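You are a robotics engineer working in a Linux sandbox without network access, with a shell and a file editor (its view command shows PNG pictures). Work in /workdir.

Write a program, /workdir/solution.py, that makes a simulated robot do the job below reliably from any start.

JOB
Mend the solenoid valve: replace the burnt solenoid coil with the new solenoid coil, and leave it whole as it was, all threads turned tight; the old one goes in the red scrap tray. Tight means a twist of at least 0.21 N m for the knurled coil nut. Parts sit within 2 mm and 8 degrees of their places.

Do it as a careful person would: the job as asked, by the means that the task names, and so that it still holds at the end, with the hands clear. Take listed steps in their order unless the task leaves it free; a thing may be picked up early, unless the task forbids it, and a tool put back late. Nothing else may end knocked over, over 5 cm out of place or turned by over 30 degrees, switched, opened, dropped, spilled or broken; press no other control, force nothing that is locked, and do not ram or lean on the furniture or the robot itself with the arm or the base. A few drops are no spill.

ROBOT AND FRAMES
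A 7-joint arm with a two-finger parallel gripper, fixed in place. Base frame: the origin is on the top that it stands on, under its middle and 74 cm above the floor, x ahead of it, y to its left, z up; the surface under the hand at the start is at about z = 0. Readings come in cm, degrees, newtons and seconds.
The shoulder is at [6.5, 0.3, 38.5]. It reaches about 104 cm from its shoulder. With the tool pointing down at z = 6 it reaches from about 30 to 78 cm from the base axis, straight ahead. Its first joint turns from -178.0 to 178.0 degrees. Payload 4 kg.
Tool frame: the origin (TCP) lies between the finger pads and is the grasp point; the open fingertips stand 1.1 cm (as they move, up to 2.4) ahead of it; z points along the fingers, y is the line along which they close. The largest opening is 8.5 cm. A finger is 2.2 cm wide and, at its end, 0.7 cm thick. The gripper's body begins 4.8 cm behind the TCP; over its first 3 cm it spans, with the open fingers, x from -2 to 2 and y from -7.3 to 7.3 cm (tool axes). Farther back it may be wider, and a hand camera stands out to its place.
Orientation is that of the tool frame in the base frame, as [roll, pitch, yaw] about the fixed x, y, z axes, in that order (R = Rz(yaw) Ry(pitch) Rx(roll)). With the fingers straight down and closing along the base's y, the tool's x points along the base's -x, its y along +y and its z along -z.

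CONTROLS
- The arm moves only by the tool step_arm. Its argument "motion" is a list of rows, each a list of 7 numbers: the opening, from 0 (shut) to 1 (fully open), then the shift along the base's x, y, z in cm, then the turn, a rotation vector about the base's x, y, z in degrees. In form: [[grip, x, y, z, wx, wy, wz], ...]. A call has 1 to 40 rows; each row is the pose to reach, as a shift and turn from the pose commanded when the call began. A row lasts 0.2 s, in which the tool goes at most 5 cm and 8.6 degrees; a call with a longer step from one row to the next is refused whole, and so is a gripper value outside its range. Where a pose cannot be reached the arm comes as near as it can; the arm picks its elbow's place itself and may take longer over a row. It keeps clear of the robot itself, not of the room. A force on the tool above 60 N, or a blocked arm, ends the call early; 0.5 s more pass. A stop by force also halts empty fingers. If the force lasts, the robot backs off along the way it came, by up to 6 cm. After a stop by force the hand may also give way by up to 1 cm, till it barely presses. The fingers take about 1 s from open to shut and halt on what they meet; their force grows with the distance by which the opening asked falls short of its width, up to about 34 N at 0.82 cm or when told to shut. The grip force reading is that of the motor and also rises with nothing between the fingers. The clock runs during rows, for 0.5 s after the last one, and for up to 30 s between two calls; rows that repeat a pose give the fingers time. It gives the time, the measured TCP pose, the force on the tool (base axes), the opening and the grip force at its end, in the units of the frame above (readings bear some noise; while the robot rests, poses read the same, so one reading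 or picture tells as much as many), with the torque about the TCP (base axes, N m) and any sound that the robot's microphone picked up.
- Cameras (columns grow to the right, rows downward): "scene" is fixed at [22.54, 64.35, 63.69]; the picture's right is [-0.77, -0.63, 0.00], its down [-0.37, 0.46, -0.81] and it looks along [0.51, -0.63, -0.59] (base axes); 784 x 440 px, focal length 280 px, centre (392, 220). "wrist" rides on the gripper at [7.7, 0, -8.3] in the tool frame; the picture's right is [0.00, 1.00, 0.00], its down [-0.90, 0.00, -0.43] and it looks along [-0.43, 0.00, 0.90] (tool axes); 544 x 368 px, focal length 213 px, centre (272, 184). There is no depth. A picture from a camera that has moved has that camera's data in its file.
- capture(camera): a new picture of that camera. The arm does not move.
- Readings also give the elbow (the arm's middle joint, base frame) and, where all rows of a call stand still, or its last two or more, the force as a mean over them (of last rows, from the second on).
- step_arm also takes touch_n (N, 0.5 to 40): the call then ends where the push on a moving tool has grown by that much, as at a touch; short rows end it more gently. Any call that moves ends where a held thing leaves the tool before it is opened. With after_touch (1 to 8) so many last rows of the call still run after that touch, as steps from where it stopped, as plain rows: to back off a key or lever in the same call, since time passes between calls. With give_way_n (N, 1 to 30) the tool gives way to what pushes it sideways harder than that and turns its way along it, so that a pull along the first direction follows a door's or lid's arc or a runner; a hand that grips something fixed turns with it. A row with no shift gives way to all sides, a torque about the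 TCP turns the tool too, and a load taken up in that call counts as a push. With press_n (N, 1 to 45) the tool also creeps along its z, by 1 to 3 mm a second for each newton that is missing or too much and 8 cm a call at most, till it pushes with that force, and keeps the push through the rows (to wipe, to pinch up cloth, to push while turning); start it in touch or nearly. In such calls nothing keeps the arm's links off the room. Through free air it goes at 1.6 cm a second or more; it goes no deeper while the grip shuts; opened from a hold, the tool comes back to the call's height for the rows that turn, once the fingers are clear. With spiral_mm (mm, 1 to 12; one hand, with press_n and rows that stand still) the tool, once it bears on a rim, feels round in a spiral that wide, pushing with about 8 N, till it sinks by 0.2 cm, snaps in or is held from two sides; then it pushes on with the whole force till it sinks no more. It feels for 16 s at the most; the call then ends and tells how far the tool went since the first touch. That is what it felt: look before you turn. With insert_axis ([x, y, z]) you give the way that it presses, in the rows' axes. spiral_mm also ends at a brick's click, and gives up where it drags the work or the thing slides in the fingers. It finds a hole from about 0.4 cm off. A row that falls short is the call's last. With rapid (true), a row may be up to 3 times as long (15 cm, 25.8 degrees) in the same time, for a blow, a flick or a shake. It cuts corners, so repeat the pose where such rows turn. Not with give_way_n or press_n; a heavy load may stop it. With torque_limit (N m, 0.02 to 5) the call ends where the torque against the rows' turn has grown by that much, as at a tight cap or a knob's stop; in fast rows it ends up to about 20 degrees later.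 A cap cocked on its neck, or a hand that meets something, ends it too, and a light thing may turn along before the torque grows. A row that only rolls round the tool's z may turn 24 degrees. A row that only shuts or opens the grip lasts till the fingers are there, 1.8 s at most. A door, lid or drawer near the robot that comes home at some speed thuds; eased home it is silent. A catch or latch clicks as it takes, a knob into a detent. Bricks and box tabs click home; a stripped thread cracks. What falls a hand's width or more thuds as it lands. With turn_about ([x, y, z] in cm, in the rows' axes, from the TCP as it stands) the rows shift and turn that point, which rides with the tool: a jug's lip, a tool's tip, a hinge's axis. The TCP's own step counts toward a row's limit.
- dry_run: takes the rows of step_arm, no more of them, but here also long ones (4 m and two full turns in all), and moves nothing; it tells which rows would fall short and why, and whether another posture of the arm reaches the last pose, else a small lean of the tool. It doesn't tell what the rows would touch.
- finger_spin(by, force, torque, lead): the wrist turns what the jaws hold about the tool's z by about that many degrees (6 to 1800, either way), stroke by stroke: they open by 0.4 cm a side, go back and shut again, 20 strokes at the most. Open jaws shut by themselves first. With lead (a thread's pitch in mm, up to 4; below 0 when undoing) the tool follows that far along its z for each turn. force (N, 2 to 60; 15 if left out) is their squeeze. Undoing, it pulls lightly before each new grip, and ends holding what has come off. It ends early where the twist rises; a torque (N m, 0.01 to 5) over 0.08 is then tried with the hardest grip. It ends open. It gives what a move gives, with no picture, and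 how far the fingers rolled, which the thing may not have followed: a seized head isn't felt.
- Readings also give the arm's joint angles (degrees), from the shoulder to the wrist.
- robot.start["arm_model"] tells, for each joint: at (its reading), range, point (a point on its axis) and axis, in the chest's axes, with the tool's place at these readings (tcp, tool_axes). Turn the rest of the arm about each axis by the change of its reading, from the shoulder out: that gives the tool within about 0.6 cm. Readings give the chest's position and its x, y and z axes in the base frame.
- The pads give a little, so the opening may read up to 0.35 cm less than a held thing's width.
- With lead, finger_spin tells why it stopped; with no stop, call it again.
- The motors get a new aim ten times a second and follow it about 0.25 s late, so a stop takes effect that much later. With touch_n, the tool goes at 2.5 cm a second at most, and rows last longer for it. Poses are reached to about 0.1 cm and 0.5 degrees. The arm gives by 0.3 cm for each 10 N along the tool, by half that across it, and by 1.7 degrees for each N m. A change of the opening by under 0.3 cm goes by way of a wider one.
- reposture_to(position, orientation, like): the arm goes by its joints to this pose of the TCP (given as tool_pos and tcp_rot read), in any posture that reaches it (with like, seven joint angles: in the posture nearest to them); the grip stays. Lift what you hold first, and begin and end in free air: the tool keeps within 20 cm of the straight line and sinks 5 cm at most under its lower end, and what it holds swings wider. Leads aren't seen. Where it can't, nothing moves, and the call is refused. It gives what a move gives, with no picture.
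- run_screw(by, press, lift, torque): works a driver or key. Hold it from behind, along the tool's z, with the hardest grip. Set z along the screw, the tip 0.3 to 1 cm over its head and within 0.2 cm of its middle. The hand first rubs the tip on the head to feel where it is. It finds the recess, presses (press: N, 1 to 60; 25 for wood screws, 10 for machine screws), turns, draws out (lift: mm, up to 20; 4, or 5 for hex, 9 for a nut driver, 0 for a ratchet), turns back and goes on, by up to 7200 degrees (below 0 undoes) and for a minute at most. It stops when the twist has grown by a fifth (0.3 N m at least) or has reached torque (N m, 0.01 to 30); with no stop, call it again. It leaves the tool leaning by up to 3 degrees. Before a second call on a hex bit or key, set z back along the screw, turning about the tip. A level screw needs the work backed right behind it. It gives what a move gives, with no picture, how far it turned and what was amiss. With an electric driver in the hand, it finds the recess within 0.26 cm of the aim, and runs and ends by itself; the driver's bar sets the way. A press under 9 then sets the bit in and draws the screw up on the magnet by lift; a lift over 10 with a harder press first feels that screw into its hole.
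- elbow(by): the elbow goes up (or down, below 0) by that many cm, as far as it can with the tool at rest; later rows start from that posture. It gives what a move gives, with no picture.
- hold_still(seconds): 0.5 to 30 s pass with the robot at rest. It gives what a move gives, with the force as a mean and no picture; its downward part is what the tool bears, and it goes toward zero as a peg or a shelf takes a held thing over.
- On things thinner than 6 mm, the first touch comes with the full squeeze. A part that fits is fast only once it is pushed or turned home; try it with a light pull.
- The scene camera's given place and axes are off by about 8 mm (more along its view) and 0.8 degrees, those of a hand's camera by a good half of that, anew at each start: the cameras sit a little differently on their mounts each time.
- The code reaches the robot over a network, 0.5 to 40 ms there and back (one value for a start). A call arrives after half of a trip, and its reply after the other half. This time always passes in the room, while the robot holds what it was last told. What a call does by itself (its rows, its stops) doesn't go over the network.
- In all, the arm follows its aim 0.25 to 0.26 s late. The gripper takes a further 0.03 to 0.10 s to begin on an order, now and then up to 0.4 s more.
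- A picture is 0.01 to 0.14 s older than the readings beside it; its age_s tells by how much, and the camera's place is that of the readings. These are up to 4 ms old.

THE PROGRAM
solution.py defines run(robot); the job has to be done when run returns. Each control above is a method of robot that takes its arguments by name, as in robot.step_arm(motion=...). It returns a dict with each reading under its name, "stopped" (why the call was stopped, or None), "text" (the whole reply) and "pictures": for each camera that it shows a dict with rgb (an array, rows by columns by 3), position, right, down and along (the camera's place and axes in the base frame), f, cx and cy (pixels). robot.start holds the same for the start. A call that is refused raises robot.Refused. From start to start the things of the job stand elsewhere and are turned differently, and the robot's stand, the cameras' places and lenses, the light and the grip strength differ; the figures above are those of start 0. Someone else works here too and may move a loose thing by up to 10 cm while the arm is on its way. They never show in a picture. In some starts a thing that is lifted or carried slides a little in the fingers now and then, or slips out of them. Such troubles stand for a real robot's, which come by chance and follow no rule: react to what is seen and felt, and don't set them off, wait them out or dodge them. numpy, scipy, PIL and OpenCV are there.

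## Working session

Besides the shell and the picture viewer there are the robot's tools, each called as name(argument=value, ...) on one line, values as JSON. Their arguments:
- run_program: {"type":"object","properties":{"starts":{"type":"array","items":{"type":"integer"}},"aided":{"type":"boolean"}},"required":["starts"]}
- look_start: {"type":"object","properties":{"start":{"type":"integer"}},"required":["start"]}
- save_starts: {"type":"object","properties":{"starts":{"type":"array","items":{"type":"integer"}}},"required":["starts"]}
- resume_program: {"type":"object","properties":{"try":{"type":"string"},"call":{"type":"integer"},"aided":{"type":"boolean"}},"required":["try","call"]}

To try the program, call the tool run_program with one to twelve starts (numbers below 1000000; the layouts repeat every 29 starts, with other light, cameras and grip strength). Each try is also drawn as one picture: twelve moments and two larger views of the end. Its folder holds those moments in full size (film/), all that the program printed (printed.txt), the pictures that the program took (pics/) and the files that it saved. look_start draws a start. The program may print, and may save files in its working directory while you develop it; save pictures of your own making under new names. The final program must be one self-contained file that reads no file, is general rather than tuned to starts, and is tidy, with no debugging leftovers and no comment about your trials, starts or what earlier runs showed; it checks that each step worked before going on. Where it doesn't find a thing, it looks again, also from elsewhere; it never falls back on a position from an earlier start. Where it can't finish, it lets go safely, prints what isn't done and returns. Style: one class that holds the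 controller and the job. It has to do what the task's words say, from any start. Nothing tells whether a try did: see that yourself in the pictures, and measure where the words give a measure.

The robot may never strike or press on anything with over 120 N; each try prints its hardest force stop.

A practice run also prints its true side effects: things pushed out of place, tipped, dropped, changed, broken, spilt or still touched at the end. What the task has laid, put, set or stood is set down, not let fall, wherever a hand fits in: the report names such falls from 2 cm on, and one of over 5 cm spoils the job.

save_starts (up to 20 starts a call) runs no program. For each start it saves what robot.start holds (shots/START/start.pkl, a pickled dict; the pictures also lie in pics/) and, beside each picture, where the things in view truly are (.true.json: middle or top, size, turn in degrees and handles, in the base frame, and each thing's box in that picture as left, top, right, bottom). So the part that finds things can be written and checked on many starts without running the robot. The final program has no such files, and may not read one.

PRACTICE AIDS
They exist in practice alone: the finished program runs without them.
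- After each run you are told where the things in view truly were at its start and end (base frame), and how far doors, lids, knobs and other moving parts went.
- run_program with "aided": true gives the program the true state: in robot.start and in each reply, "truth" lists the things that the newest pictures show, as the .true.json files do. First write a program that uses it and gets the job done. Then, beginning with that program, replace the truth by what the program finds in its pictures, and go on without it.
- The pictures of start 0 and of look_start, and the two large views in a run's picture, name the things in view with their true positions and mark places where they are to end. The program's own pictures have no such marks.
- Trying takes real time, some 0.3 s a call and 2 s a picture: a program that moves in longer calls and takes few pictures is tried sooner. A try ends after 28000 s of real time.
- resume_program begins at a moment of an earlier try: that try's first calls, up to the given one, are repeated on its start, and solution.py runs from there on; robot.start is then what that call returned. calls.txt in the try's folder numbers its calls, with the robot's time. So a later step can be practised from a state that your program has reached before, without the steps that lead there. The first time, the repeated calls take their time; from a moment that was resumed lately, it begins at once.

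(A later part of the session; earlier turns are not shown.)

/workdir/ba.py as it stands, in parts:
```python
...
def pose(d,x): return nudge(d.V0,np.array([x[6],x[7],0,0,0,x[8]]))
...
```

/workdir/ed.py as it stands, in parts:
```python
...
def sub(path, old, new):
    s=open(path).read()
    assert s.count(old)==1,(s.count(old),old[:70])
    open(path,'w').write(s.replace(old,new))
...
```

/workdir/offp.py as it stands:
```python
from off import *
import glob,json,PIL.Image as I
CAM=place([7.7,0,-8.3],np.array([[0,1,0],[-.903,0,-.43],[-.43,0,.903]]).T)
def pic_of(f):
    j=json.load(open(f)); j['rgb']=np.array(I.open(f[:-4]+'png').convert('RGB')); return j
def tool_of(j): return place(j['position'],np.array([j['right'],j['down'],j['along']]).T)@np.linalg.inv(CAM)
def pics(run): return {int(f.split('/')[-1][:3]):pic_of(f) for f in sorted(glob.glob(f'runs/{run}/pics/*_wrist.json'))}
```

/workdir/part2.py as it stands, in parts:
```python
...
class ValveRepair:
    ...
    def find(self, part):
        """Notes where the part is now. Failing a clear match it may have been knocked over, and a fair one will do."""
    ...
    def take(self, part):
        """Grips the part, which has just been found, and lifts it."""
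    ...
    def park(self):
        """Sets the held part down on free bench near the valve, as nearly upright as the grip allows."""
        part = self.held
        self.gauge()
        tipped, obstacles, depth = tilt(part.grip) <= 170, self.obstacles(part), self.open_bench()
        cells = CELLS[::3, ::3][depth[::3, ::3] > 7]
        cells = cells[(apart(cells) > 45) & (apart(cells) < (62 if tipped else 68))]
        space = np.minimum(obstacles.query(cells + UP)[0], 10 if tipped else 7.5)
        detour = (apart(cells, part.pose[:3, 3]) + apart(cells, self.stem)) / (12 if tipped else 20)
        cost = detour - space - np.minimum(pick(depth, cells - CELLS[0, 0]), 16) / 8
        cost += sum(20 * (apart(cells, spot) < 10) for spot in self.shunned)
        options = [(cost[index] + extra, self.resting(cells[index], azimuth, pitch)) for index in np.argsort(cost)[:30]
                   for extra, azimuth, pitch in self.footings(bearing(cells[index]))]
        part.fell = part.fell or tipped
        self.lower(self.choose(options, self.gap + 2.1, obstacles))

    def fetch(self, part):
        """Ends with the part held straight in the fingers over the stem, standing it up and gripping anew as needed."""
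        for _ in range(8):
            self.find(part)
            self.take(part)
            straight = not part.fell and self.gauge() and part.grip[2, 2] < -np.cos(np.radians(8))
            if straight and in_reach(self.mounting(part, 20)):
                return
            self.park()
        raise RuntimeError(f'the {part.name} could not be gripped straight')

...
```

```bash
cd /workdir; cat part1.py
```

```text
"""Replaces the burnt coil of a solenoid valve. Lengths are in cm, angles in degrees."""
import contextlib
import itertools
from types import SimpleNamespace as Bag

import cv2
import numpy as np
from scipy.optimize import least_squares
from scipy.spatial import cKDTree
from scipy.spatial.transform import Rotation

# ---------------------------------------------------------------- geometry

UP = np.array([0.0, 0.0, 1.0])
FLAT = np.array([1.0, 1.0, 0.0])


def wrap(angle):
    return (angle + 180) % 360 - 180


def heading(angle):
    return np.array([np.cos(np.radians(angle)), np.sin(np.radians(angle)), 0.0])


def bearing(vector):
    return float(np.degrees(np.arctan2(vector[1], vector[0])))


def apart(a, b=0):
    """Distance in plan."""
    return np.linalg.norm((a - b)[..., :2], axis=-1)


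def unit(vectors):
    return vectors / np.maximum(np.linalg.norm(vectors, axis=-1, keepdims=True), 1e-9)


def turn(rotvec):
    return Rotation.from_rotvec(rotvec, degrees=True).as_matrix()


def place(at=(0, 0, 0), axes=np.eye(3)):
    pose = np.eye(4)
    pose[:3, :3], pose[:3, 3] = axes, at
    return pose


def carry(pose, points):
    return points @ pose[:3, :3].T + pose[:3, 3]


def nudge(pose, change):
    """The pose shifted by change[:3] and turned about its own origin by change[3:]."""
    return place(pose[:3, 3] + change[:3], turn(change[3:]) @ pose[:3, :3])


def raised(pose, by):
    return place(by * UP) @ pose


def tilt(pose):
    return np.degrees(np.arccos(np.clip(pose[2, 2], -1, 1)))


def grid(reach, step):
    ticks = np.arange(-reach, reach + step / 2, step)
    return np.stack(np.meshgrid(ticks, ticks), -1).reshape(-1, 2)


# ---------------------------------------------------------------- models of the things

# Bounds of log brightness, log red/green and log green/blue, each relative to the bench.
TONES = np.array([[[-9.0, -0.55], [-0.08, 0.05], [-0.16, -0.025]],
                  [[-0.50, 9.0], [-0.09, 0.00], [-0.16, -0.06]],
                  [[-1.20, 9.0], [-0.06, 0.27], [0.22, 0.90]],
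                  [[-1.30, 0.00], [0.12, 0.46], [0.02, 0.34]],
                  [[-0.70, -0.20], [-0.09, -0.01], [-0.16, -0.06]],
                  [[-9.0, 0.10], [0.38, 9.0], [-0.15, 0.04]],
                  [[-0.60, 0.30], [-0.02, 0.04], [-0.02, 0.04]],
                  [[-9.0, 0.00], [-0.08, 0.27], [-0.16, 0.90]],
                  [[-0.80, 9.0], [-0.09, 0.04], [-0.16, 0.04]],
                  [[0.22, 9.0], [-0.20, 0.05], [-0.22, 0.30]]], np.float32)
TONE_SLACK = np.array([0.2, 0.04, 0.04], np.float32)
BLACK, STEEL, BRASS, BROWN, GREY, RED, BENCH, HOLE, LABEL, SHINY_BRASS = range(10)
LUG_REACH = 3.01


def disc(radius, corners=24, x=0.0, y=0.0):
    angles = np.arange(corners) * 2 * np.pi / corners
    return np.c_[x + radius * np.cos(angles), y + radius * np.sin(angles)]


def rect(x0, x1, y0, y1):
    return np.array([[x0, y0], [x1, y0], [x1, y1], [x0, y1]], float)


def prism(outline, z0, z1, tone, step=0.35):
    """A convex solid as points on its edges, spots on its faces and its bounding planes."""
    sides = np.roll(outline, -1, 0) - outline
    corners, length = len(outline), np.linalg.norm(sides, axis=1)
    along = np.c_[unit(sides), np.zeros(corners)]
    out = np.cross(along, UP)
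    offsets = (out[:, :2] * outline).sum(1)
    count = np.maximum(1, np.round(length / step)).astype(int)
    side = np.repeat(np.arange(corners), count)
    rim = outline[side] + sides[side] * np.concatenate([(np.arange(n) + 0.5) / n for n in count])[:, None]
    inside = outline.mean(0) + grid(np.ptp(outline, axis=0).max() / 2, step)
    inside = inside[(inside @ out[:, :2].T < offsets - 0.02).all(1)]
    layers = round((z1 - z0) / step)

    def table(xy, *columns):
        return np.hstack([xy] + [np.broadcast_to(c, (len(xy), np.shape(c)[-1])) for c in columns])

    edges, spots = [], []
    for z, cap in ((z1, UP), (z0, -UP)):
        spots.append(table(inside, [z], cap * step ** 2))
        edges.append(table(rim, [z], along[side], out[side] if layers else cap, cap, [0]))
    for z in z0 + (z1 - z0) * (np.arange(layers) + 0.5) / max(layers, 1):
        spots.append(table(rim, [z], out[side] * (length / count)[side, None] * (z1 - z0) / layers))
        edges.append(table(outline, [z], UP, out, np.roll(out, 1, 0), [corners > 8]))
    edges, spots = np.vstack(edges), np.vstack(spots)
    return Bag(edge=edges[:, :3], along=edges[:, 3:6], left=edges[:, 6:9], right=edges[:, 9:12],
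               smooth=edges[:, 12] > 0, spot=spots[:, :3], area=spots[:, 3:], tone=np.full(len(spots), tone),
               normal=np.vstack([out, UP, -UP]), offset=np.r_[offsets, z1, -z0], faces=np.array([corners + 2]))


def moved(model, pose):
    turned = {key: vars(model)[key] @ pose[:3, :3].T for key in ('along', 'left', 'right', 'area', 'normal')}
    return Bag(**{**vars(model), **turned, 'edge': carry(pose, model.edge), 'spot': carry(pose, model.spot),
                  'offset': model.offset + turned['normal'] @ pose[:3, 3]})


def join(*models):
    return Bag(**{key: np.concatenate([vars(model)[key] for model in models]) for key in vars(models[0])})


def coil_model(tone, ring, bore):
    """A coil in these tones, about its middle, with the lug towards +x."""
    solids = [prism(disc(2.08), -2.14, 2.14, tone), prism(rect(1.8, LUG_REACH, -1.04, 1.04), -1.12, 1.12, tone),
              prism(disc(1.32), 2.14, 2.16, ring, 0.15), prism(disc(0.97), 2.16, 2.18, bore, 0.2),
              prism(disc(0.85), -2.16, -2.14, bore, 0.2)]
    if tone == BLACK:
        solids.append(moved(prism(rect(-0.42, 0.58, -0.91, 0.91), 3.02, 3.03, LABEL), place(axes=turn([0, 90, 0]))))
    return join(*solids)


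COIL, BURNT_COIL = coil_model(BLACK, STEEL, BLACK), coil_model(BROWN, HOLE, HOLE)
SPACER = join(prism(disc(2.07), -0.46, 0.46, STEEL), prism(disc(0.89), -0.48, 0.48, HOLE, 0.2))
NUT = join(prism(disc(1.49), -0.7, 0.42, SHINY_BRASS, 0.25), prism(disc(1.28), 0.42, 0.9, SHINY_BRASS, 0.25),
           prism(disc(0.85), -0.72, -0.7, SHINY_BRASS, 0.15))
TRAY = prism(rect(-5.96, 5.96, -6.91, 6.91), 0, 2.95, RED, 0.7)
BODY = join(prism(rect(-5.02, 5.02, -8.03, 8.03), 0, 0.44, GREY, 0.6),
            prism(rect(-3.64, 3.64, -5.36, 5.36), 0.44, 4.32, STEEL, 0.6),
            prism(disc(2.0, 6) @ [[0, 1], [-1, 0]], 4.32, 5.5, STEEL, 0.6),
            prism(disc(0.74), 5.5, 15.8, HOLE, 0.5),
            *[prism(disc(0.6, 12, x, y), 1.0, 1.08, STEEL, 0.4) for x in (-3.8, 3.8) for y in (-6.8, 6.8)],
            *[moved(prism(disc(0.73, 12), 3.64, 5.3, SHINY_BRASS, 0.4), place([0, y, 2.25], turn([0, 90, 0])))
              for y in (-3.3, 3.3)])
VALVE = join(BODY, *[moved(model, place(z * UP)) for model, z in
                     ((BURNT_COIL, 7.65), (SPACER, 10.25), (COIL, 12.85), (NUT, 15.85))])

# ---------------------------------------------------------------- the arm and the hand

SHOULDER = np.array([6.5, 0.3, 38.5])
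UPPER_ARM, FOREARM, WRIST = 42.1, 31.45, np.array([0, 0, -31.0])


def posed(position, azimuth, pitch=0):
    """A tool pose with a level closing axis: the camera towards azimuth, the fingers pitched that way from plumb."""
    return place(position, turn(azimuth * UP) @ turn([0, -pitch, 0]) @ np.diag([1.0, -1, -1]))


def swing_and_lean(tool):
    """The tool's azimuth, and the rotation vector that leans it away from straight down."""
    axis = np.cross(UP, -tool[:3, 2])
    lean = unit(axis) * np.degrees(np.arctan2(np.linalg.norm(axis), -tool[2, 2]))
    return bearing(turn(-lean) @ tool[:3, 0]), lean


def fingertip(gap):
    """How far the fingertips stand ahead of the TCP."""
    return np.interp(gap, [0, 3, 4.2, 6.4, 8.5], [2.4, 2.35, 2.2, 1.8, 1.1])


def hand_boxes(gap):
    """The fingers and the palm as x, y and z ranges in the tool frame."""
    tip, half = fingertip(gap), gap / 2
    finger = [[(-1.1, 1.1), (half, half + 0.75), (tip - 3.8, tip)],
              [(-0.8, 0.8), (half + 0.7, half + 1.5), (tip - 3.8, tip - 1.8)],
              [(-1.4, 1.4), (half + 0.3, half + 2.0), (tip - 5.2, tip - 3.4)],
              [(-2.0, 2.0), (min(half + 0.3, 1.5 + half / 3), half + 3.1), (-7.8, tip - 5.0)]]
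    return finger + [[x, (-y[1], -y[0]), z] for x, y, z in finger] + [[(-2, 2), (-3.8, 3.8), (-7.8, -4.8)]]


def hand_balls(gap):
    """The fingers, the body and what stands out from it, and the wrist as balls (x, y, z, radius) in the tool frame."""
    tip, half = fingertip(gap), gap / 2
    side = [(x, half + 0.35, z, 0.5) for x in (-0.7, 0.7) for z in (1.8, tip - 1.6)]
    side += [(0, half + 0.8, tip - 2.9, 1.0), (0, half + 1.0, tip - 4.6, 1.4), (0, half + 1.2, -5.8, 2.2),
             (-4.9, 1.6, -9.3, 2.2), (6.5, 2.2, -16.3, 2.8)]
    body = [(0, 0, -8.8, 4), (0, 0, -13, 4.5), (0, 0, -20, 6), (0, 0, -28, 7), (4.5, 0, -10.5, 2.5), (7.7, 0, -9.5, 3)]
    return np.array(side + [(x, -y, z, radius) for x, y, z, radius in side] + body)


def in_reach(tool):
    """Whether the arm gets there with its elbow up, and without folding its wrist back or winding it to a stop."""
    span = carry(tool, WRIST) - SHOULDER
    stretch = np.linalg.norm(span)
    if not 26 < stretch < 69:
        return False
    corner = np.arccos((FOREARM ** 2 + stretch ** 2 - UPPER_ARM ** 2) / (2 * FOREARM * stretch))
    slope = np.arccos(span[2] / stretch) + corner
    hand = turn([0, -np.degrees(slope), 0]) @ turn(-bearing(span) * UP) @ tool[:3, :3]
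    roll, bend, spin = bearing(hand[:, 2]), tilt(hand), bearing(hand[2] * [1, -1, 0])
    return abs(wrap(roll + spin)) < 155 if bend < 15 else abs(roll) < 85 and bend < 110 and abs(spin) < 156


# ---------------------------------------------------------------- seeing


def make_view(picture, mount, tool, gap):
    """A wrist picture with its corrected camera, its gradients and how well each pixel suits each tone."""
    given = place(picture['position'], np.array([picture['right'], picture['down'], picture['along']]).T)
    image = cv2.GaussianBlur(np.asarray(picture['rgb'], np.float32), (0, 0), 0.6)
    view = Bag(given=given, camera=given @ mount, f=picture['f'], image=image,
               centre=np.array([picture['cx'], picture['cy']]) - 0.5,
               slope=np.dstack([cv2.Sobel(image, -1, *order, scale=1 / 8) for order in ((1, 0), (0, 1))]),
               free=np.zeros(image.shape[:2], np.float32))
    view.free[2:-2, 2:-2] = 1
    for box in hand_boxes(gap):
        corners = project(view, carry(tool, np.array(list(itertools.product(*box)))))
        cv2.fillConvexPoly(view.free, cv2.convexHull(np.round(corners).astype(np.int32)), 0)
    red, green, blue = np.moveaxis(np.log(image + 8), 2, 0)
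    shade = np.dstack([green, red - green, green - blue])
    rough = cv2.blur(np.abs(cv2.Laplacian(cv2.GaussianBlur(green, (0, 0), 1.5), -1)), (9, 9))
    plain = (view.free > 0) & (image[..., 1] > 70)
    shade -= np.median(shade[plain & (rough <= np.median(rough[plain]))], axis=0)
    beyond = [np.maximum(low - shade, shade - high) / TONE_SLACK for low, high in TONES.transpose(0, 2, 1)]
    view.tones = np.dstack([np.clip(1 - 2 * np.maximum.reduce(cv2.split(b)), -1, 1) * view.free for b in beyond])
    view.tones[..., SHINY_BRASS] = view.tones[..., [BRASS, SHINY_BRASS]].max(2)
    glare = (image[..., 1] > max(225, 0.96 * image[..., 1].max())) & (view.free > 0)
    for metal in (SHINY_BRASS, STEEL):
        view.tones[glare, metal] = 1
    bare = (view.tones[..., BENCH] > 0) & (np.linalg.norm(view.slope, axis=2) < 9)
    _, patches = cv2.connectedComponents(cv2.erode(bare.astype(np.uint8), np.ones((3, 3))))
    size, light = np.bincount(patches.ravel()), np.bincount(patches.ravel(), shade[..., 0].ravel())
    view.bench = ((size > 8000) & (light > -0.2 * size))[patches] & (patches > 0)
    return view


def project(view, points, camera=None):
    camera = view.camera if camera is None else camera
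    local = (points - camera[:3, 3]) @ camera[:3, :3]
    return view.centre + view.f * local[..., :2] / np.maximum(local[..., 2:], 0.1)


def cast(view, pixels, z):
    """Where the rays of these pixels meet the level z."""
    rays = np.concatenate([(pixels - view.centre) / view.f, np.ones_like(pixels[..., :1])], -1) @ view.camera[:3, :3].T
    return view.camera[:3, 3] + rays * (z - view.camera[2, 3]) / np.minimum(rays[..., 2:], -1e-3)


def pick(layer, pixels, *channel):
    """The layer at the nearest pixels; the border stands for everything outside."""
    column, row = (np.clip(np.round(pixels[..., k]).astype(int), 0, layer.shape[1 - k] - 1) for k in (0, 1))
    return layer[(row, column, *channel)]


def hidden(model, points, eye):
    """Which of the points the model's solids hide from the eye."""
    near = (points @ model.normal.T - model.offset).astype(np.float32)
    far = (eye @ model.normal.T - model.offset).astype(np.float32)
    first = np.cumsum(model.faces) - model.faces
    with np.errstate(divide='ignore', invalid='ignore'):
        share = near / (near - far)
    enter = np.maximum.reduceat(np.where(near > 0, np.where(far > 0, 2, share), 0), first, axis=1)
    leave = np.minimum.reduceat(np.where((near <= 0) & (far > 0), share, 1), first, axis=1)
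    return (enter < leave).any(1)


def unblocked(view, points, others):
    return np.ones(len(points)) if others is None else 1.0 - hidden(others, points + 0.1 * UP, view.camera[:3, 3])


def edges_seen(view, model, pose):
    """The edge points that the model turns to the camera, with their pixels and their normals in the picture."""
    eye = carry(np.linalg.inv(pose), view.camera[:3, 3])
    left, right = (((eye - model.edge) * face).sum(1) > 0 for face in (model.left, model.right))
    index = np.flatnonzero(np.where(model.smooth, left != right, left | right))
    index = index[~hidden(model, (model.edge + 0.007 * (model.left + model.right))[index], eye)]
    pixels = project(view, carry(pose, model.edge[index]))
    tangents = unit(project(view, carry(pose, model.edge[index] + 0.01 * model.along[index])) - pixels)
    return model.edge[index], pixels, tangents @ [[0, 1], [-1, 0]]


def likeness(view, model, pose, others=None, shifts=np.zeros((1, 2))):
    """How the picture's colours and edges agree with the model, at the best of these shifts in the picture.

    quality is about 1 for a true match in full sight; evidence also grows with how much is explained.
    """
    eye = carry(np.linalg.inv(pose), view.camera[:3, 3])
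    size = (unit(eye - model.spot) * model.area).sum(1)
    index = np.flatnonzero(size > 0)
    stride = len(index) // 900 + 1
    index = index[::stride]
    index = index[~hidden(model, model.spot[index] + 0.005 * unit(model.area[index]), eye)]
    spots, tone, size = carry(pose, model.spot[index]), model.tone[index], size[index] * stride
    weight = size / np.sqrt(np.bincount(tone, size))[tone]
    suits = pick(view.tones, project(view, spots) + shifts[:, None], tone) * unblocked(view, spots, others)
    colour = suits @ weight / max(weight.sum(), 1e-9)
    points, pixels, normals = edges_seen(view, model, pose)
    pixels = pixels + shifts[:, None]
    slope, free = pick(view.slope, pixels), pick(view.free, pixels) * unblocked(view, carry(pose, points), others)
    across = np.linalg.norm(slope[..., :3] * normals[:, :1] + slope[..., 3:] * normals[:, 1:], axis=2)
    along = np.linalg.norm(slope[..., :3] * normals[:, 1:] - slope[..., 3:] * normals[:, :1], axis=2)
    crisp = (across - along) / (across + along + 5)
    quality = 0.4 * colour + (crisp * free).sum(1) / max(len(normals), 1)
    evidence = 4 * suits @ size + ((crisp - 0.2) * free).sum(1)
    best, middle = quality.argmax(), carry(pose, model.edge.mean(0))
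    shift = cast(view, project(view, middle) + shifts[best], middle[2]) - middle if len(shifts) > 1 else 0 * UP
    return Bag(quality=quality[best], colour=colour[best], evidence=evidence[best], pose=place(shift) @ pose)


def trace(view, model, pose, reach, others=None):
    """Pairs the model's edge points with the sharpest edges within reach pixels across them."""
    points, pixels, normals = edges_seen(view, model, pose)
    steps = np.arange(-reach - 1, reach + 1.1, 0.5)
    lines = (pixels[:, None] + steps[:, None] * normals[:, None]).astype(np.float32)
    profile = cv2.remap(view.image, lines, None, cv2.INTER_LINEAR) if len(lines) else np.zeros((0, len(steps), 3))
    jump = np.linalg.norm(profile[:, 2:] - profile[:, :-2], axis=2)
    before, peak, after, steps = jump[:, :-2], jump[:, 1:-1], jump[:, 2:], steps[2:-2]
    worth = peak * ((peak >= before) & (peak > after)) * np.exp(-2 * (steps / reach) ** 2)
    best = np.arange(len(worth)), worth.argmax(1)
    offset = steps[best[1]] + 0.25 * (before - after)[best] / np.minimum((before - 2 * peak + after)[best], -1e-6)
    weight = np.clip(peak[best] / 30 - 0.15, 0, 1) * (worth[best] > 0) * pick(view.free, pixels)
    weight *= unblocked(view, carry(pose, points), others)
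    return points, pixels + np.clip(offset, -reach, reach)[:, None] * normals, normals * np.sqrt(weight)[:, None]


def softened(errors, scale):
    return np.sign(errors) * np.sqrt(np.log1p((errors / scale) ** 2))


def fit(view, model, pose, spread, others=None):
    """The pose that lays the model on the picture's edges; spread says how far each of its six numbers may go."""
    change, spread = np.zeros(6), np.array(spread, float)
    for reach in (4, 3, 2, 2):
        points, found, normals = trace(view, model, nudge(pose, change * spread), reach, others)

        def misfit(x):
            across = ((project(view, carry(nudge(pose, x * spread), points)) - found) * normals).sum(1)
            return np.r_[softened(across, reach / 3), x]
        change = least_squares(misfit, change, method='lm', max_nfev=60).x
    return nudge(pose, change * spread)


def calibrate(views, valve):
    """The camera's error on its mount and the valve's pose that suit all of these views."""
    spread, x = np.array([0.5, 0.5, 0.7, 0.5, 0.5, 0.5, 2, 2, 0, 0, 0, 5]), np.zeros(12)
    for reach in (4, 4, 3, 2, 2):
        pairs = []
        for view in views:
            view.camera = view.given @ nudge(np.eye(4), (x * spread)[:6])
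            pose = nudge(valve, (x * spread)[6:])
            if not x.any():
                pose = fit(view, VALVE, centred(view, VALVE, pose, 2).pose, (1, 1, 1, 0, 0, 5))
            pairs.append((view, *trace(view, VALVE, pose, reach)))

        def misfit(y):
            mount, pose = nudge(np.eye(4), (y * spread)[:6]), nudge(valve, (y * spread)[6:])
            across = np.concatenate([((project(view, carry(pose, points), view.given @ mount) - found) * normals).sum(1)
                                     for view, points, found, normals in pairs])
            return np.r_[softened(across, reach / 3 if x.any() else 5), y]
        x = least_squares(misfit, x, method='lm', max_nfev=200).x
    return nudge(np.eye(4), (x * spread)[:6]), nudge(valve, (x * spread)[6:])


def blobs(view, tones, z, radius, most, allowed=lambda points: True):
    """Middles of patches of about this radius on the level z: for each of the tones the clearest few."""
    cell, count, found = radius / 4, int(50 / (radius / 4)), []
    ticks = np.arange(-count, count + 1) * cell
    points = view.camera[:3, 3] * FLAT + np.dstack([*np.meshgrid(ticks, ticks), np.full((len(ticks),) * 2, z)])
    for tone in tones:
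        plan = ((pick(view.tones, project(view, points), tone) > 0) & allowed(points)).astype(np.float32)
        plan = cv2.morphologyEx(plan, cv2.MORPH_CLOSE, np.ones((3, 3)))
        score = cv2.GaussianBlur(plan, (0, 0), 2.5) - 0.9 * cv2.GaussianBlur(plan, (0, 0), 7)
        peaks = (score >= cv2.dilate(score, np.ones((7, 7)))) & (score > 0.1)
        found += [point for point in points[peaks][np.argsort(-score[peaks])][:most]
                  if all(apart(point, earlier) > cell * 1.5 for earlier in found)]
    return found


def best_of(view, model, poses, spread, others=None, reach=2, tries=4):
    """Of these rough poses the match that explains the picture best once it is fitted."""
    rough = sorted((likeness(view, model, pose, others, grid(reach, reach / 2)) for pose in poses),
                   key=lambda match: -match.evidence)
    return max((likeness(view, model, fit(view, model, match.pose, spread, others), others) for match in rough[:tries]),
               key=lambda match: match.evidence)


def centred(view, model, pose, reach, others=None):
    """The best match within reach (cm) of this pose, on its level."""
    pixels = reach * view.f / np.linalg.norm(pose[:3, 3] - view.camera[:3, 3])
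    pose = likeness(view, model, pose, others, grid(pixels, pixels / 6)).pose
    return likeness(view, model, pose, others, grid(pixels / 6, pixels / 18))


def spun(pose, step):
    return [nudge(pose, np.r_[0, 0, 0, 0, 0, angle]) for angle in range(0, 360, step)]
```

```bash
cd /workdir; cat dev.py; for f in fault.py fault2.py fault3.py fault5.py lg.sh ed.py r1046.py fm.py; do echo "#### $f"; cat $f; done
```

```text
import pickle as _pk, time as _tm, traceback as _tb, functools as _ft
np.set_printoptions(precision=2, suppress=True, linewidth=200)
_L=[]; _S=[]; _D=[0]
def _d(x):
    if isinstance(x,Bag) and hasattr(x,'name'): return x.name
    if isinstance(x,Bag) and hasattr(x,'colour'): return f'q{x.quality:.2f}/c{x.colour:.2f}@{_d(x.pose)}'
    if isinstance(x,Bag): return 'view'
    if isinstance(x,np.ndarray) and x.shape==(4,4): return f'{x[:3,3]}y{bearing(x[:3,0]):.0f}t{tilt(x):.0f}'
    if isinstance(x,(list,tuple)): return '('+','.join(map(_d,x))+')'
    if isinstance(x,float): return f'{x:.2f}'
    return str(x)[:40]
def _wrap(name):
    f=getattr(ValveRepair,name)
    def g(self,*a,**k):
        if name=='move' and not k: return f(self,*a,**k)
        n=len(_L); _L.append(''); _D[0]+=1; t=self.reading['time']; r=''
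        try:
            res=f(self,*a,**k); r=_d(res) if res is not None else ''; return res
        except Exception as e: r='!!'+repr(e)[:90]; raise
        finally:
            _D[0]-=1; p=[x for x in a if isinstance(x,Bag) and hasattr(x,'name')] or ([self.held] if self.held else [])
            x=''
            if name in('find','seen_on_stem','gauge','take') and p and p[0].pose is not None: x=_d(p[0].pose)
            if name=='gauge' and p: x+=' grip '+_d(p[0].grip)+f' gap {self.gap}'
            if name in('move','twist','lower','tighten','clasp','look_at','overlook'): x=f"{_d(self.tool)} F{self.reading['force']} T{self.reading['wrist_torque'][2]} g{self.gap} {self.reading['grip_force']} q{[round(v) for v in self.reading['joint angles']]}"
            _L[n]=f"{t:6.1f} {' '*_D[0]}{name}{_d([v for v in a if name not in ('move','choose')])} -> {r} {x}"
    setattr(ValveRepair,name,g)
for _n in 'find_valve find take_off scrap put_on screw_on inspect take park lower fetch gauge seen_on_stem sightings right_way_round close_look look_at unscrew hover slide_down tighten move twist clasp recover valve_in choose overlook'.split(): _wrap(_n)
import sys as _sys
_best=best_of
def best_of(view,model,*a,**k):
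    m=_best(view,model,*a,**k); fr=_sys._getframe(1); p=fr.f_locals.get('part')
    if p is not None: _Q.append((fr.f_code.co_name,p.name,p.fell,len(_S)-1,round(float(m.quality),2),round(float(m.colour),2)))
    return m
_Q=[]
_look=ValveRepair.look
def _lk(self):
    rb=self.robot; c=rb.capture(camera='wrist'); pic=dict(c['pictures']['wrist'])
    T=[t for t in c.get('truth') or [] if 'tilt' in t]
    _S.append(dict(pic=pic,p=self.tool[:3,3],R=self.tool[:3,:3],gap=self.gap,truth=c.get('truth'),mount=self.mount,t=self.reading['time'],valve=self.valve,poses={p.name:p.pose for p in self.parts+[self.tray]}))
    _L.append(f"{self.reading['time']:6.1f} {' '*_D[0]}#{len(_S)-1}")
    self.robot=Bag(capture=lambda camera: c)
    try: return _look(self)
    finally: self.robot=rb
ValveRepair.look=_lk
def run(robot):
    job=ValveRepair(robot); t=_tm.time()
    try: globals().get('_main',ValveRepair.run)(job)
    except Exception: _L.append(_tb.format_exc()); print(_tb.format_exc()[-500:])
    finally:
        open('log.txt','w').write('\n'.join(_L)+'\n'); _pk.dump(_S,open('shots.pkl','wb')); _pk.dump(_Q,open('q.pkl','wb'))
        print('real',round(_tm.time()-t),'troubles',[l.split('!!')[1].split('(',1)[1][5:28] for l in _L if '!!' in l and l[7]!=' '][:8])
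#### fault.py

import random as _rnd
def _main(job):
    rs=_rnd.Random(int(job.robot.start['pictures']['wrist']['rgb'].astype(int).sum())+_SEED)
    budget={p.name:1 for p in rs.sample(job.parts,_NDROP)}
    plain=job.step
    def step(rows,**g):
        p=job.held
        if p and budget.get(p.name) and not g and len(rows)>5 and np.abs(np.array(rows)[-1,:3]).max()>3:
            k=rs.randrange(1,len(rows)-2)
            z=p.pose[2,3]+rows[k][2]
            if z>_ZMIN and rs.random()<_P and not (apart(p.pose[:3,3]+np.array(rows[k][:3]),job.stem)<0.6 and z<17.5):
                budget[p.name]-=1
                m=[[0.,*map(float,r)] for r in rows[:k]]+[[1.,*map(float,r)] for r in rows[k:k+3]]
                job.reading=job.robot.step_arm(motion=m)
                job.reading=job.robot.step_arm(motion=[[1.]+[0.]*6]*3)
                _L.append(f"{job.reading['time']:6.1f} DROP {p.name} {_d(job.tool)}")
                return plain(np.zeros((2,6)))
        return plain(rows,**g)
    job.step=step
    job.run()
#### fault2.py

import random as _rnd
def _main(job):
    rs=_rnd.Random(int(job.robot.start['pictures']['wrist']['rgb'].astype(int).sum())+_SEED)
    todo={p.name for p in rs.sample([job.nut,job.upper,job.new],2)}
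    lower,hover=job.lower,job.hover
    def lw(pose):
        p=job.held
        if p.name not in todo: return lower(pose)
        todo.discard(p.name)
        spot=(pose@p.grip)[:3,3]*FLAT
        job.travel(raised(pose,12))
        job.move(raised(job.resting(spot,bearing(spot),rs.choice([55,62])),rs.choice([1,3,6,9])))
        job.reading=job.robot.step_arm(motion=[[1.]+[0.]*6]*3)
        job.reading=job.robot.step_arm(motion=[[1.,0,0,k,0,0,0] for k in (2,4,6,8,8)])
        _L.append(f"{job.reading['time']:6.1f} DROP {p.name} {_d(job.tool)}")
        job.step(np.zeros((2,6)))
    def hv(part):
        if part.name in todo and part is job.new: job.park()
        return hover(part)
    job.lower,job.hover=lw,hv
    job.run()
#### fault3.py

import random as _rnd
def _main(job):
    rs=_rnd.Random(int(job.robot.start['pictures']['wrist']['rgb'].astype(int).sum())+_SEED)
    todo={job.nut.name, rs.choice([job.upper.name,job.spacer.name])}
    hover=job.hover
    def hv(p):
        if p.name not in todo: return hover(p)
        todo.discard(p.name)
        spot=carry(job.valve,np.array([rs.choice([1,1,-1])*(5.6+p.radius+rs.random()*1.2),rs.uniform(-4,4),0]))
        opts=[(rs.random(),job.resting(spot,a,0)) for a in range(0,360,10)]
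        pose=raised(job.choose(opts,job.gap+3,job.obstacles(p)),1.0)
        job.travel(raised(pose,20))
        job.move(pose,pace=0.6,touch_n=5)
        job.reading=job.robot.step_arm(motion=[[(job.gap+1.5)/8.5]+[0.]*6]*3)
        job.reading=job.robot.step_arm(motion=[[(job.gap)/8.5,0,0,k,0,0,0] for k in (2,4,6,9,12,15,18,18)])
        _L.append(f"{job.reading['time']:6.1f} DROP {p.name} {_d(job.tool)} {carry(np.linalg.inv(job.valve),spot)}")
        job.step(np.zeros((2,6)))
    job.hover=hv
    job.run()
#### fault5.py

import random as _rnd
def _main(job):
    rs=_rnd.Random(int(job.robot.start['pictures']['wrist']['rgb'].astype(int).sum())+_SEED)
    todo={job.nut.name}; bind={rs.choice([job.burnt.name,job.upper.name,job.burnt.name])}
    lower,move=job.lower,job.move
    def lw(pose):
        p=job.held
        if p.name not in todo: return lower(pose)
        todo.discard(p.name)
        spot=(pose@p.grip)[:3,3]*FLAT
        job.travel(raised(pose,12))
        job.move(raised(job.resting(spot,bearing(spot),rs.choice([68,72])),rs.choice([2,3,5])))
        job.reading=job.robot.step_arm(motion=[[1.]+[0.]*6]*3)
        job.reading=job.robot.step_arm(motion=[[1.,0,0,k,0,0,0] for k in (2,4,6,8,8)])
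        _L.append(f"{job.reading['time']:6.1f} DROP {p.name} {_d(job.tool)}")
        job.step(np.zeros((2,6)))
    def mv(goal,**k):
        if k.get('touch_n')==20 and job.held and job.held.name in bind:
            bind.clear(); goal=goal.copy(); goal=nudge(goal,np.r_[3*goal[:3,1],25*goal[:3,0]])
            _L.append(f"{job.reading['time']:6.1f} BIND")
        return move(goal,**k)
    job.lower,job.move=lw,mv
    job.run()
#### lg.sh
#!/bin/bash
# lg.sh run pattern n
awk -v p="$2" '$0~p{f=1} f' runs/$1/log.txt | grep -v -e 'twist(' -e 'clasp(coil nut' -e sightings -e ' #[0-9]*$' | sed -e 's/ T[-0-9.]* g/ g/' -e 's/  */ /g' -e 's/\[ /[/g' | head -${3:-40} | cut -c1-${4:-140}
#### ed.py
import re
def sub(path, old, new):
    s=open(path).read()
    assert s.count(old)==1,(s.count(old),old[:70])
    open(path,'w').write(s.replace(old,new))
def subdef(path, name, new, indent='    '):
    s=open(path).read()
    m=re.search(rf'^{indent}def {name}\(.*?(?=^{indent}def |^{indent}# ---|^{indent}@|^def |^# ---|^class |\Z)',s,re.S|re.M)
    tail=m.group(0)[len(m.group(0).rstrip('\n')):]
    open(path,'w').write(s[:m.start()]+new.strip('\n')+tail+s[m.end():])
#### r1046.py
from offp import *
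def rebuild(run,upto,stem,yaw):
    P=pics(run); job=ValveRepair(Bag(start=None))
    V={n:make_view(j,np.eye(4),tool_of(j),8.5 if n<36 else 5.9) for n,j in P.items() if 0<n<=upto}
    ns=sorted(V)[1:7]
    job.mount,job.valve=calibrate([V[n] for n in ns],place(stem,turn(yaw*UP)))
    for n,v in V.items():
        v.camera=v.given@job.mount; px=project(v,CELLS); job.bare+=pick(v.bench,px); job.in_sight+=pick(v.free,px)
    job.note_footprint(BODY,job.valve)
    return job,V
if __name__=='__main__':
    job,V=rebuild('052_start1046',270,[19,53,0],0)
    print(job.valve[:3,3])
    job.tray.pose=place([16,80,0]); job.burnt.pose=place([15.7,79.2,2.54]); job.nut.pose=place([25.9,37.1,.85]); job.spacer.pose=place([4.9,49.1,.46]); job.upper.pose=place([35,40.1,2.14])
    job.new.fell=True
    v=V[264]; m=job.stances(v,job.new,np.array([32.3,52,2.1]),15)[:10]; m=best_of(v,COIL,[x.pose for x in m],ON_LEVEL,job.others(job.new),tries=10); print(show(m), m.pose[:3,2])
    job.new.pose=m.pose if m.pose[0,2]>0 else m.pose@TOPSY
    for p in job.parts+[job.tray]: job.note_footprint(p.model,p.pose)
    pickle.dump({k:v for k,v in vars(job).items()},open('job1046.pkl','wb'))
    ob=job.obstacles(job.new)
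    for cost,pose in sorted(job.grasps(job.new),key=lambda o:o[0])[:45]:
        print(f'{cost:.2f}',pose[:3,3],f'az{swing_and_lean(pose)[0]:.0f} pitch{np.degrees(np.arcsin(pose[2,0])):.0f} roll{np.degrees(np.arcsin(pose[2,1])):.0f}',in_reach(pose),in_reach(raised(pose,15)),f'{job.room([raised(pose,r) for r in (0,2,5,9)],6.4,ob):.2f}', f'right {righting(np.linalg.inv(pose)@job.new.pose):.0f}')
    d=job.open_bench(); im=np.clip(128+d*6,0,255).astype(np.uint8); I.fromarray(cv2.resize(im[::-1],None,fx=4,fy=4,interpolation=0)).save('bench1046.png')
#### fm.py
from offp import *
job=ValveRepair(Bag(start=None)); job.valve=place([0,-100,0])
for part in (job.new,job.nut):
  print(part.name,'     '+' '.join(f'{a:4d}' for a in range(-180,181,15)))
  for r in range(40,70,2):
    row=[]
    for a in range(-180,181,15):
        part.pose=place([r,0,part.radius],turn(a*UP)@turn([0,90,0])@turn(180*UP))
        c=next((c for c,p in sorted(job.grasps(part),key=lambda o:o[0]) if in_reach(p) and in_reach(raised(p,15))),9)
        row.append(f'{c:4.1f}')
    print(f'r={r}         ',' '.join(row))
```

```bash
cd /workdir; sed -n 515,540p part2.py; python3 fm.py; ls runs | tail -5; cat runs/052_start1037/printed.txt
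```

```text
    # ------------------------------------------------------------ taking up and setting down

    def pinch(self, part, axes, depth):
        """The tool pose with these axes whose fingertips come to depth on the part's axis, as far as its lug allows."""
        fingers, axis = axes[:, 2], part.pose[:3, 2]
        end = axis if fingers @ axis < 0.05 else -axis
        aslant = fingers - (fingers @ end) * end
        if part.lug and abs(axes[:, 1] @ part.pose[:3, 0]) > 0.6:
            depth = max(depth, 1.35)
        tip = part.pose[:3, 3] + (depth + 1.1 * np.linalg.norm(aslant)) * end + aslant
        pose = place(tip - 2.2 * fingers, axes)
        return raised(pose, max(0, self.support(tip) + 0.1 - lowest_corner(pose, 2 * part.radius)))

    def grasps(self, part):
        """Ways to take a part off the bench, as (cost, tool pose); the cheap ones let a fallen part be stood up."""
        lug = bearing(part.pose[:3, 0] if part.lug else self.valve[:3, 0])
        if tilt(part.pose) < 25:
            for swing, pitch in itertools.product(range(-180, 180, 10), (0, 12, 20, 28, 36)):
                pose = self.pinch(part, posed(0, lug + swing, pitch)[:3, :3], part.depth - 2.2)
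                awkward = not in_reach(posed(self.stem + 15 * UP, bearing(self.valve[:3, 0]) + swing))
                cost = abs(swing) / 120 + 3 * (pitch > 0) + pitch / 10
                yield cost + part.lug * ((35 < abs(swing) < 145) + 3 * awkward), pose
            return
        axis = part.pose[:3, 2]
        if lying(part.pose):
            ways = [(bearing(axis) + swing, roll) for swing in (0, 180) for roll in (0, -12, 12, -24, 24)]
new coil      -180 -165 -150 -135 -120 -105  -90  -75  -60  -45  -30  -15    0   15   30   45   60   75   90  105  120  135  150  165  180
r=40           3.0  3.0  3.0  3.0  2.2  0.8  0.8  0.8  0.8  0.8  0.8  0.8  0.8  0.8  0.8  0.8  0.8  0.8  0.8  0.8  2.2  3.0  3.0  3.0  3.0
r=42           3.0  3.0  3.0  3.0  2.2  0.8  0.8  0.8  0.8  0.8  0.8  0.8  0.8  0.8  0.8  0.8  0.8  0.8  0.8  0.8  2.2  3.0  3.0  3.0  3.0
r=44           3.0  3.0  3.0  3.0  1.9  0.8  0.8  0.8  0.8  0.8  0.8  0.8  0.8  0.8  0.8  0.8  0.8  0.8  0.8  0.8  1.9  3.0  3.0  3.0  3.0
r=46           3.0  3.0  3.0  1.9  1.9  0.8  0.8  0.8  0.8  0.8  0.8  0.8  0.8  0.8  0.8  0.8  0.8  0.8  0.8  0.8  1.9  1.9  3.0  3.0  3.0
r=48           3.0  3.0  1.9  1.9  1.9  0.8  0.8  0.8  0.8  0.8  0.8  0.8  0.8  0.8  0.8  0.8  0.8  0.8  0.8  0.8  1.9  1.9  1.9  3.0  3.0
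r=50           3.0  3.0  1.9  1.9  1.9  0.8  0.8  0.8  0.8  0.8  0.8  0.8  0.8  0.8  0.8  0.8  0.8  0.8  0.8  0.8  1.9  1.9  1.9  3.0  3.0
r=52           3.0  3.0  1.9  1.9  0.8  0.8  0.8  0.8  0.8  0.8  0.8  0.8  0.8  0.8  0.8  0.8  0.8  0.8  0.8  0.8  1.9  1.9  1.9  3.0  3.0
r=54           3.0  3.0  1.9  1.9  0.8  0.8  0.8  0.8  0.8  0.8  0.8  0.8  0.8  0.8  0.8  0.8  0.8  0.8  0.8  0.8  0.8  1.9  1.9  3.0  3.0
r=56           3.0  3.0  1.9  1.9  0.8  0.8  0.8  0.8  0.8  0.8  0.8  0.8  0.8  0.8  0.8  0.8  0.8  0.8  0.8  0.8  0.8  1.9  1.9  3.0  3.0
r=58           3.0  3.0  1.9  1.9  0.8  0.8  0.8  0.8  0.8  0.8  0.8  0.8  0.8  0.8  0.8  0.8  0.8  0.8  0.8  0.8  0.8  1.9  1.9  3.0  3.0
r=60           3.0  3.0  1.9  1.9  0.8  0.8  0.8  0.8  0.8  0.8  0.8  1.9  1.9  1.9  0.8  0.8  0.8  0.8  0.8  0.8  0.8  1.9  1.9  3.0  3.0
r=62           3.0  3.0  1.9  1.9  0.8  0.8  0.8  0.8  0.8  0.8  1.9  1.9  1.9  1.9  1.9  0.8  0.8  0.8  0.8  0.8  0.8  1.9  1.9  3.0  3.0
r=64           3.0  3.0  1.9  0.8  0.8  0.8  0.8  0.8  0.8  1.9  1.9  1.9  1.9  1.9  1.9  1.9  0.8  0.8  0.8  0.8  0.8  0.8  1.9  3.0  3.0
r=66           3.0  1.9  1.9  0.8  0.8  0.8  0.8  0.8  1.9  1.9  1.9  1.9  1.9  1.9  1.9  1.9  1.9  0.8  0.8  0.8  0.8  0.8  1.9  3.0  3.0
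r=68           3.0  3.0  1.9  0.8  0.8  0.8  0.8  0.8  1.9  1.9  3.0  3.0  3.0  3.0  3.0  1.9  1.9  0.8  0.8  0.8  0.8  0.8  1.9  3.0  3.0
coil nut      -180 -165 -150 -135 -120 -105  -90  -75  -60  -45  -30  -15    0   15   30   45   60   75   90  105  120  135  150  165  180
r=40           3.0  3.0  3.0  3.0  1.9  0.8  0.8  0.8  0.8  0.8  0.8  0.8  0.8  0.8  0.8  0.8  0.8  0.8  0.8  0.8  1.9  3.0  3.0  3.0  3.0
r=42           3.0  3.0  3.0  3.0  1.9  0.8  0.8  0.8  0.8  0.8  0.8  0.8  0.8  0.8  0.8  0.8  0.8  0.8  0.8  0.8  1.9  3.0  3.0  3.0  3.0
r=44           3.0  3.0  3.0  3.0  1.9  0.8  0.8  0.8  0.8  0.8  0.8  0.8  0.8  0.8  0.8  0.8  0.8  0.8  0.8  0.8  1.9  3.0  3.0  3.0  3.0
r=46           3.0  3.0  3.0  1.9  1.9  0.8  0.8  0.8  0.8  0.8  0.8  0.8  0.8  0.8  0.8  0.8  0.8  0.8  0.8  0.8  1.9  1.9  3.0  3.0  3.0
r=48           3.0  3.0  1.9  1.9  1.9  0.8  0.8  0.8  0.8  0.8  0.8  0.8  0.8  0.8  0.8  0.8  0.8  0.8  0.8  0.8  1.9  1.9  1.9  3.0  3.0
r=50           3.0  3.0  1.9  1.9  1.9  0.8  0.8  0.8  0.8  0.8  0.8  0.8  0.8  0.8  0.8  0.8  0.8  0.8  0.8  0.8  1.9  1.9  1.9  3.0  3.0
r=52           3.0  3.0  1.9  1.9  1.9  0.8  0.8  0.8  0.8  0.8  0.8  0.8  0.8  0.8  0.8  0.8  0.8  0.8  0.8  0.8  1.9  1.9  1.9  3.0  3.0
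r=54           3.0  3.0  1.9  1.9  0.8  0.8  0.8  0.8  0.8  0.8  0.8  0.8  0.8  0.8  0.8  0.8  0.8  0.8  0.8  0.8  0.8  1.9  1.9  3.0  3.0
r=56           3.0  3.0  1.9  1.9  0.8  0.8  0.8  0.8  0.8  0.8  0.8  0.8  0.8  0.8  0.8  0.8  0.8  0.8  0.8  0.8  0.8  1.9  1.9  3.0  3.0
r=58           3.0  3.0  1.9  1.9  0.8  0.8  0.8  0.8  0.8  0.8  0.8  0.8  0.8  0.8  0.8  0.8  0.8  0.8  0.8  0.8  0.8  1.9  1.9  3.0  3.0
r=60           3.0  3.0  1.9  1.9  0.8  0.8  0.8  0.8  0.8  0.8  0.8  1.9  1.9  1.9  0.8  0.8  0.8  0.8  0.8  0.8  0.8  1.9  1.9  3.0  3.0
r=62           3.0  3.0  1.9  1.9  0.8  0.8  0.8  0.8  0.8  0.8  1.9  1.9  1.9  1.9  1.9  0.8  0.8  0.8  0.8  0.8  0.8  1.9  1.9  3.0  3.0
r=64           3.0  3.0  1.9  0.8  0.8  0.8  0.8  0.8  0.8  1.9  1.9  1.9  1.9  1.9  1.9  1.9  0.8  0.8  0.8  0.8  0.8  0.8  1.9  3.0  3.0
r=66           3.0  1.9  1.9  0.8  0.8  0.8  0.8  0.8  1.9  1.9  1.9  1.9  1.9  1.9  1.9  1.9  1.9  0.8  0.8  0.8  0.8  0.8  1.9  3.0  3.0
r=68           3.0  3.0  1.9  0.8  0.8  0.8  0.8  0.8  1.9  1.9  3.0  3.0  3.0  3.0  3.0  1.9  1.9  0.8  0.8  0.8  0.8  0.8  1.9  3.0  3.0
052_start1045
052_start1046
052_start1047
053_start1037
053_start1046
Stopped: a place that the hand has to go to is out of reach. Not done: scrap the burnt coil; fit the new coil; fit the spacer; fit the sound coil; screw the nut tight; check the tray; check the valve.
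```

```bash
cd /workdir; cp part1.py part1_v8.py; cp part2.py part2_v8.py; python3 - <<'E'
from ed import *
sub('part2.py',"(62 if tipped else 68)","(57 if tipped else 68)")
sub('part2.py',"""        for _ in range(8):
            self.find(part)
            self.take(part)
""","""        for attempt in range(8):
            self.find(part)
            if attempt > 1:
                self.shunned.append(part.pose[:3, 3])
            self.take(part)
""")
E
cat offp.py; cat pv.py; ls runs/052_start1037; tail -30 runs/052_start1037/calls.txt | cut -c1-220
```

```text
from off import *
import glob,json,PIL.Image as I
CAM=place([7.7,0,-8.3],np.array([[0,1,0],[-.903,0,-.43],[-.43,0,.903]]).T)
def pic_of(f):
    j=json.load(open(f)); j['rgb']=np.array(I.open(f[:-4]+'png').convert('RGB')); return j
def tool_of(j): return place(j['position'],np.array([j['right'],j['down'],j['along']]).T)@np.linalg.inv(CAM)
def pics(run): return {int(f.split('/')[-1][:3]):pic_of(f) for f in sorted(glob.glob(f'runs/{run}/pics/*_wrist.json'))}
from offp import *
import sys
run=sys.argv[1]; P=pics(run); a,b=int(sys.argv[2]),int(sys.argv[3])
ims=[]
for n,j in P.items():
    if a<=n<=b:
        t=tool_of(j); az,lean=swing_and_lean(t)
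        print(n,t[:3,3],f'az{az:.0f} lean{np.linalg.norm(lean):.0f} pitch{np.degrees(np.arcsin(np.clip(t[2,0],-1,1))):.0f}')
        im=j['rgb'].copy(); cv2.putText(im,str(n),(8,30),0,1,(0,255,255),2); ims.append(im)
mont(ims,sys.argv[4],4,0.7)
calls.txt
film
film.png
pics
printed.txt
solution.py
191 352.7 s step_arm
192 355.6 s step_arm
193 356.8 s step_arm
194 356.8 s capture
195 359.2 s step_arm
196 359.2 s capture
197 362.8 s step_arm
198 364.3 s step_arm
199 364.3 s capture
200 366.1 s step_arm
201 370.8 s step_arm
202 370.8 s capture
203 379.9 s step_arm
204 379.9 s capture
205 384.2 s step_arm
206 384.2 s capture
207 389.3 s step_arm
208 389.3 s capture
209 391.8 s step_arm
210 391.8 s capture
211 394.5 s step_arm
212 397.6 s step_arm
213 399.3 s step_arm
214 399.3 s capture
215 405.1 s step_arm
216 405.2 s capture
217 407.4 s step_arm
218 407.4 s capture
219 408.6 s step_arm
220 409.9 s step_arm
```

```bash
cd /workdir; python3 pv.py 052_start1037 194 220 pv1.png
```

```text
194 [24.24 66.74 31.34] az30 lean15 pitch15
197 [33.95 48.11 21.97] az0 lean0 pitch0
206 [33.9  48.04 23.18] az1 lean0 pitch0
214 [31.45 64.45 31.77] az121 lean15 pitch15
218 [25.49 56.85 35.85] az121 lean0 pitch-0
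```

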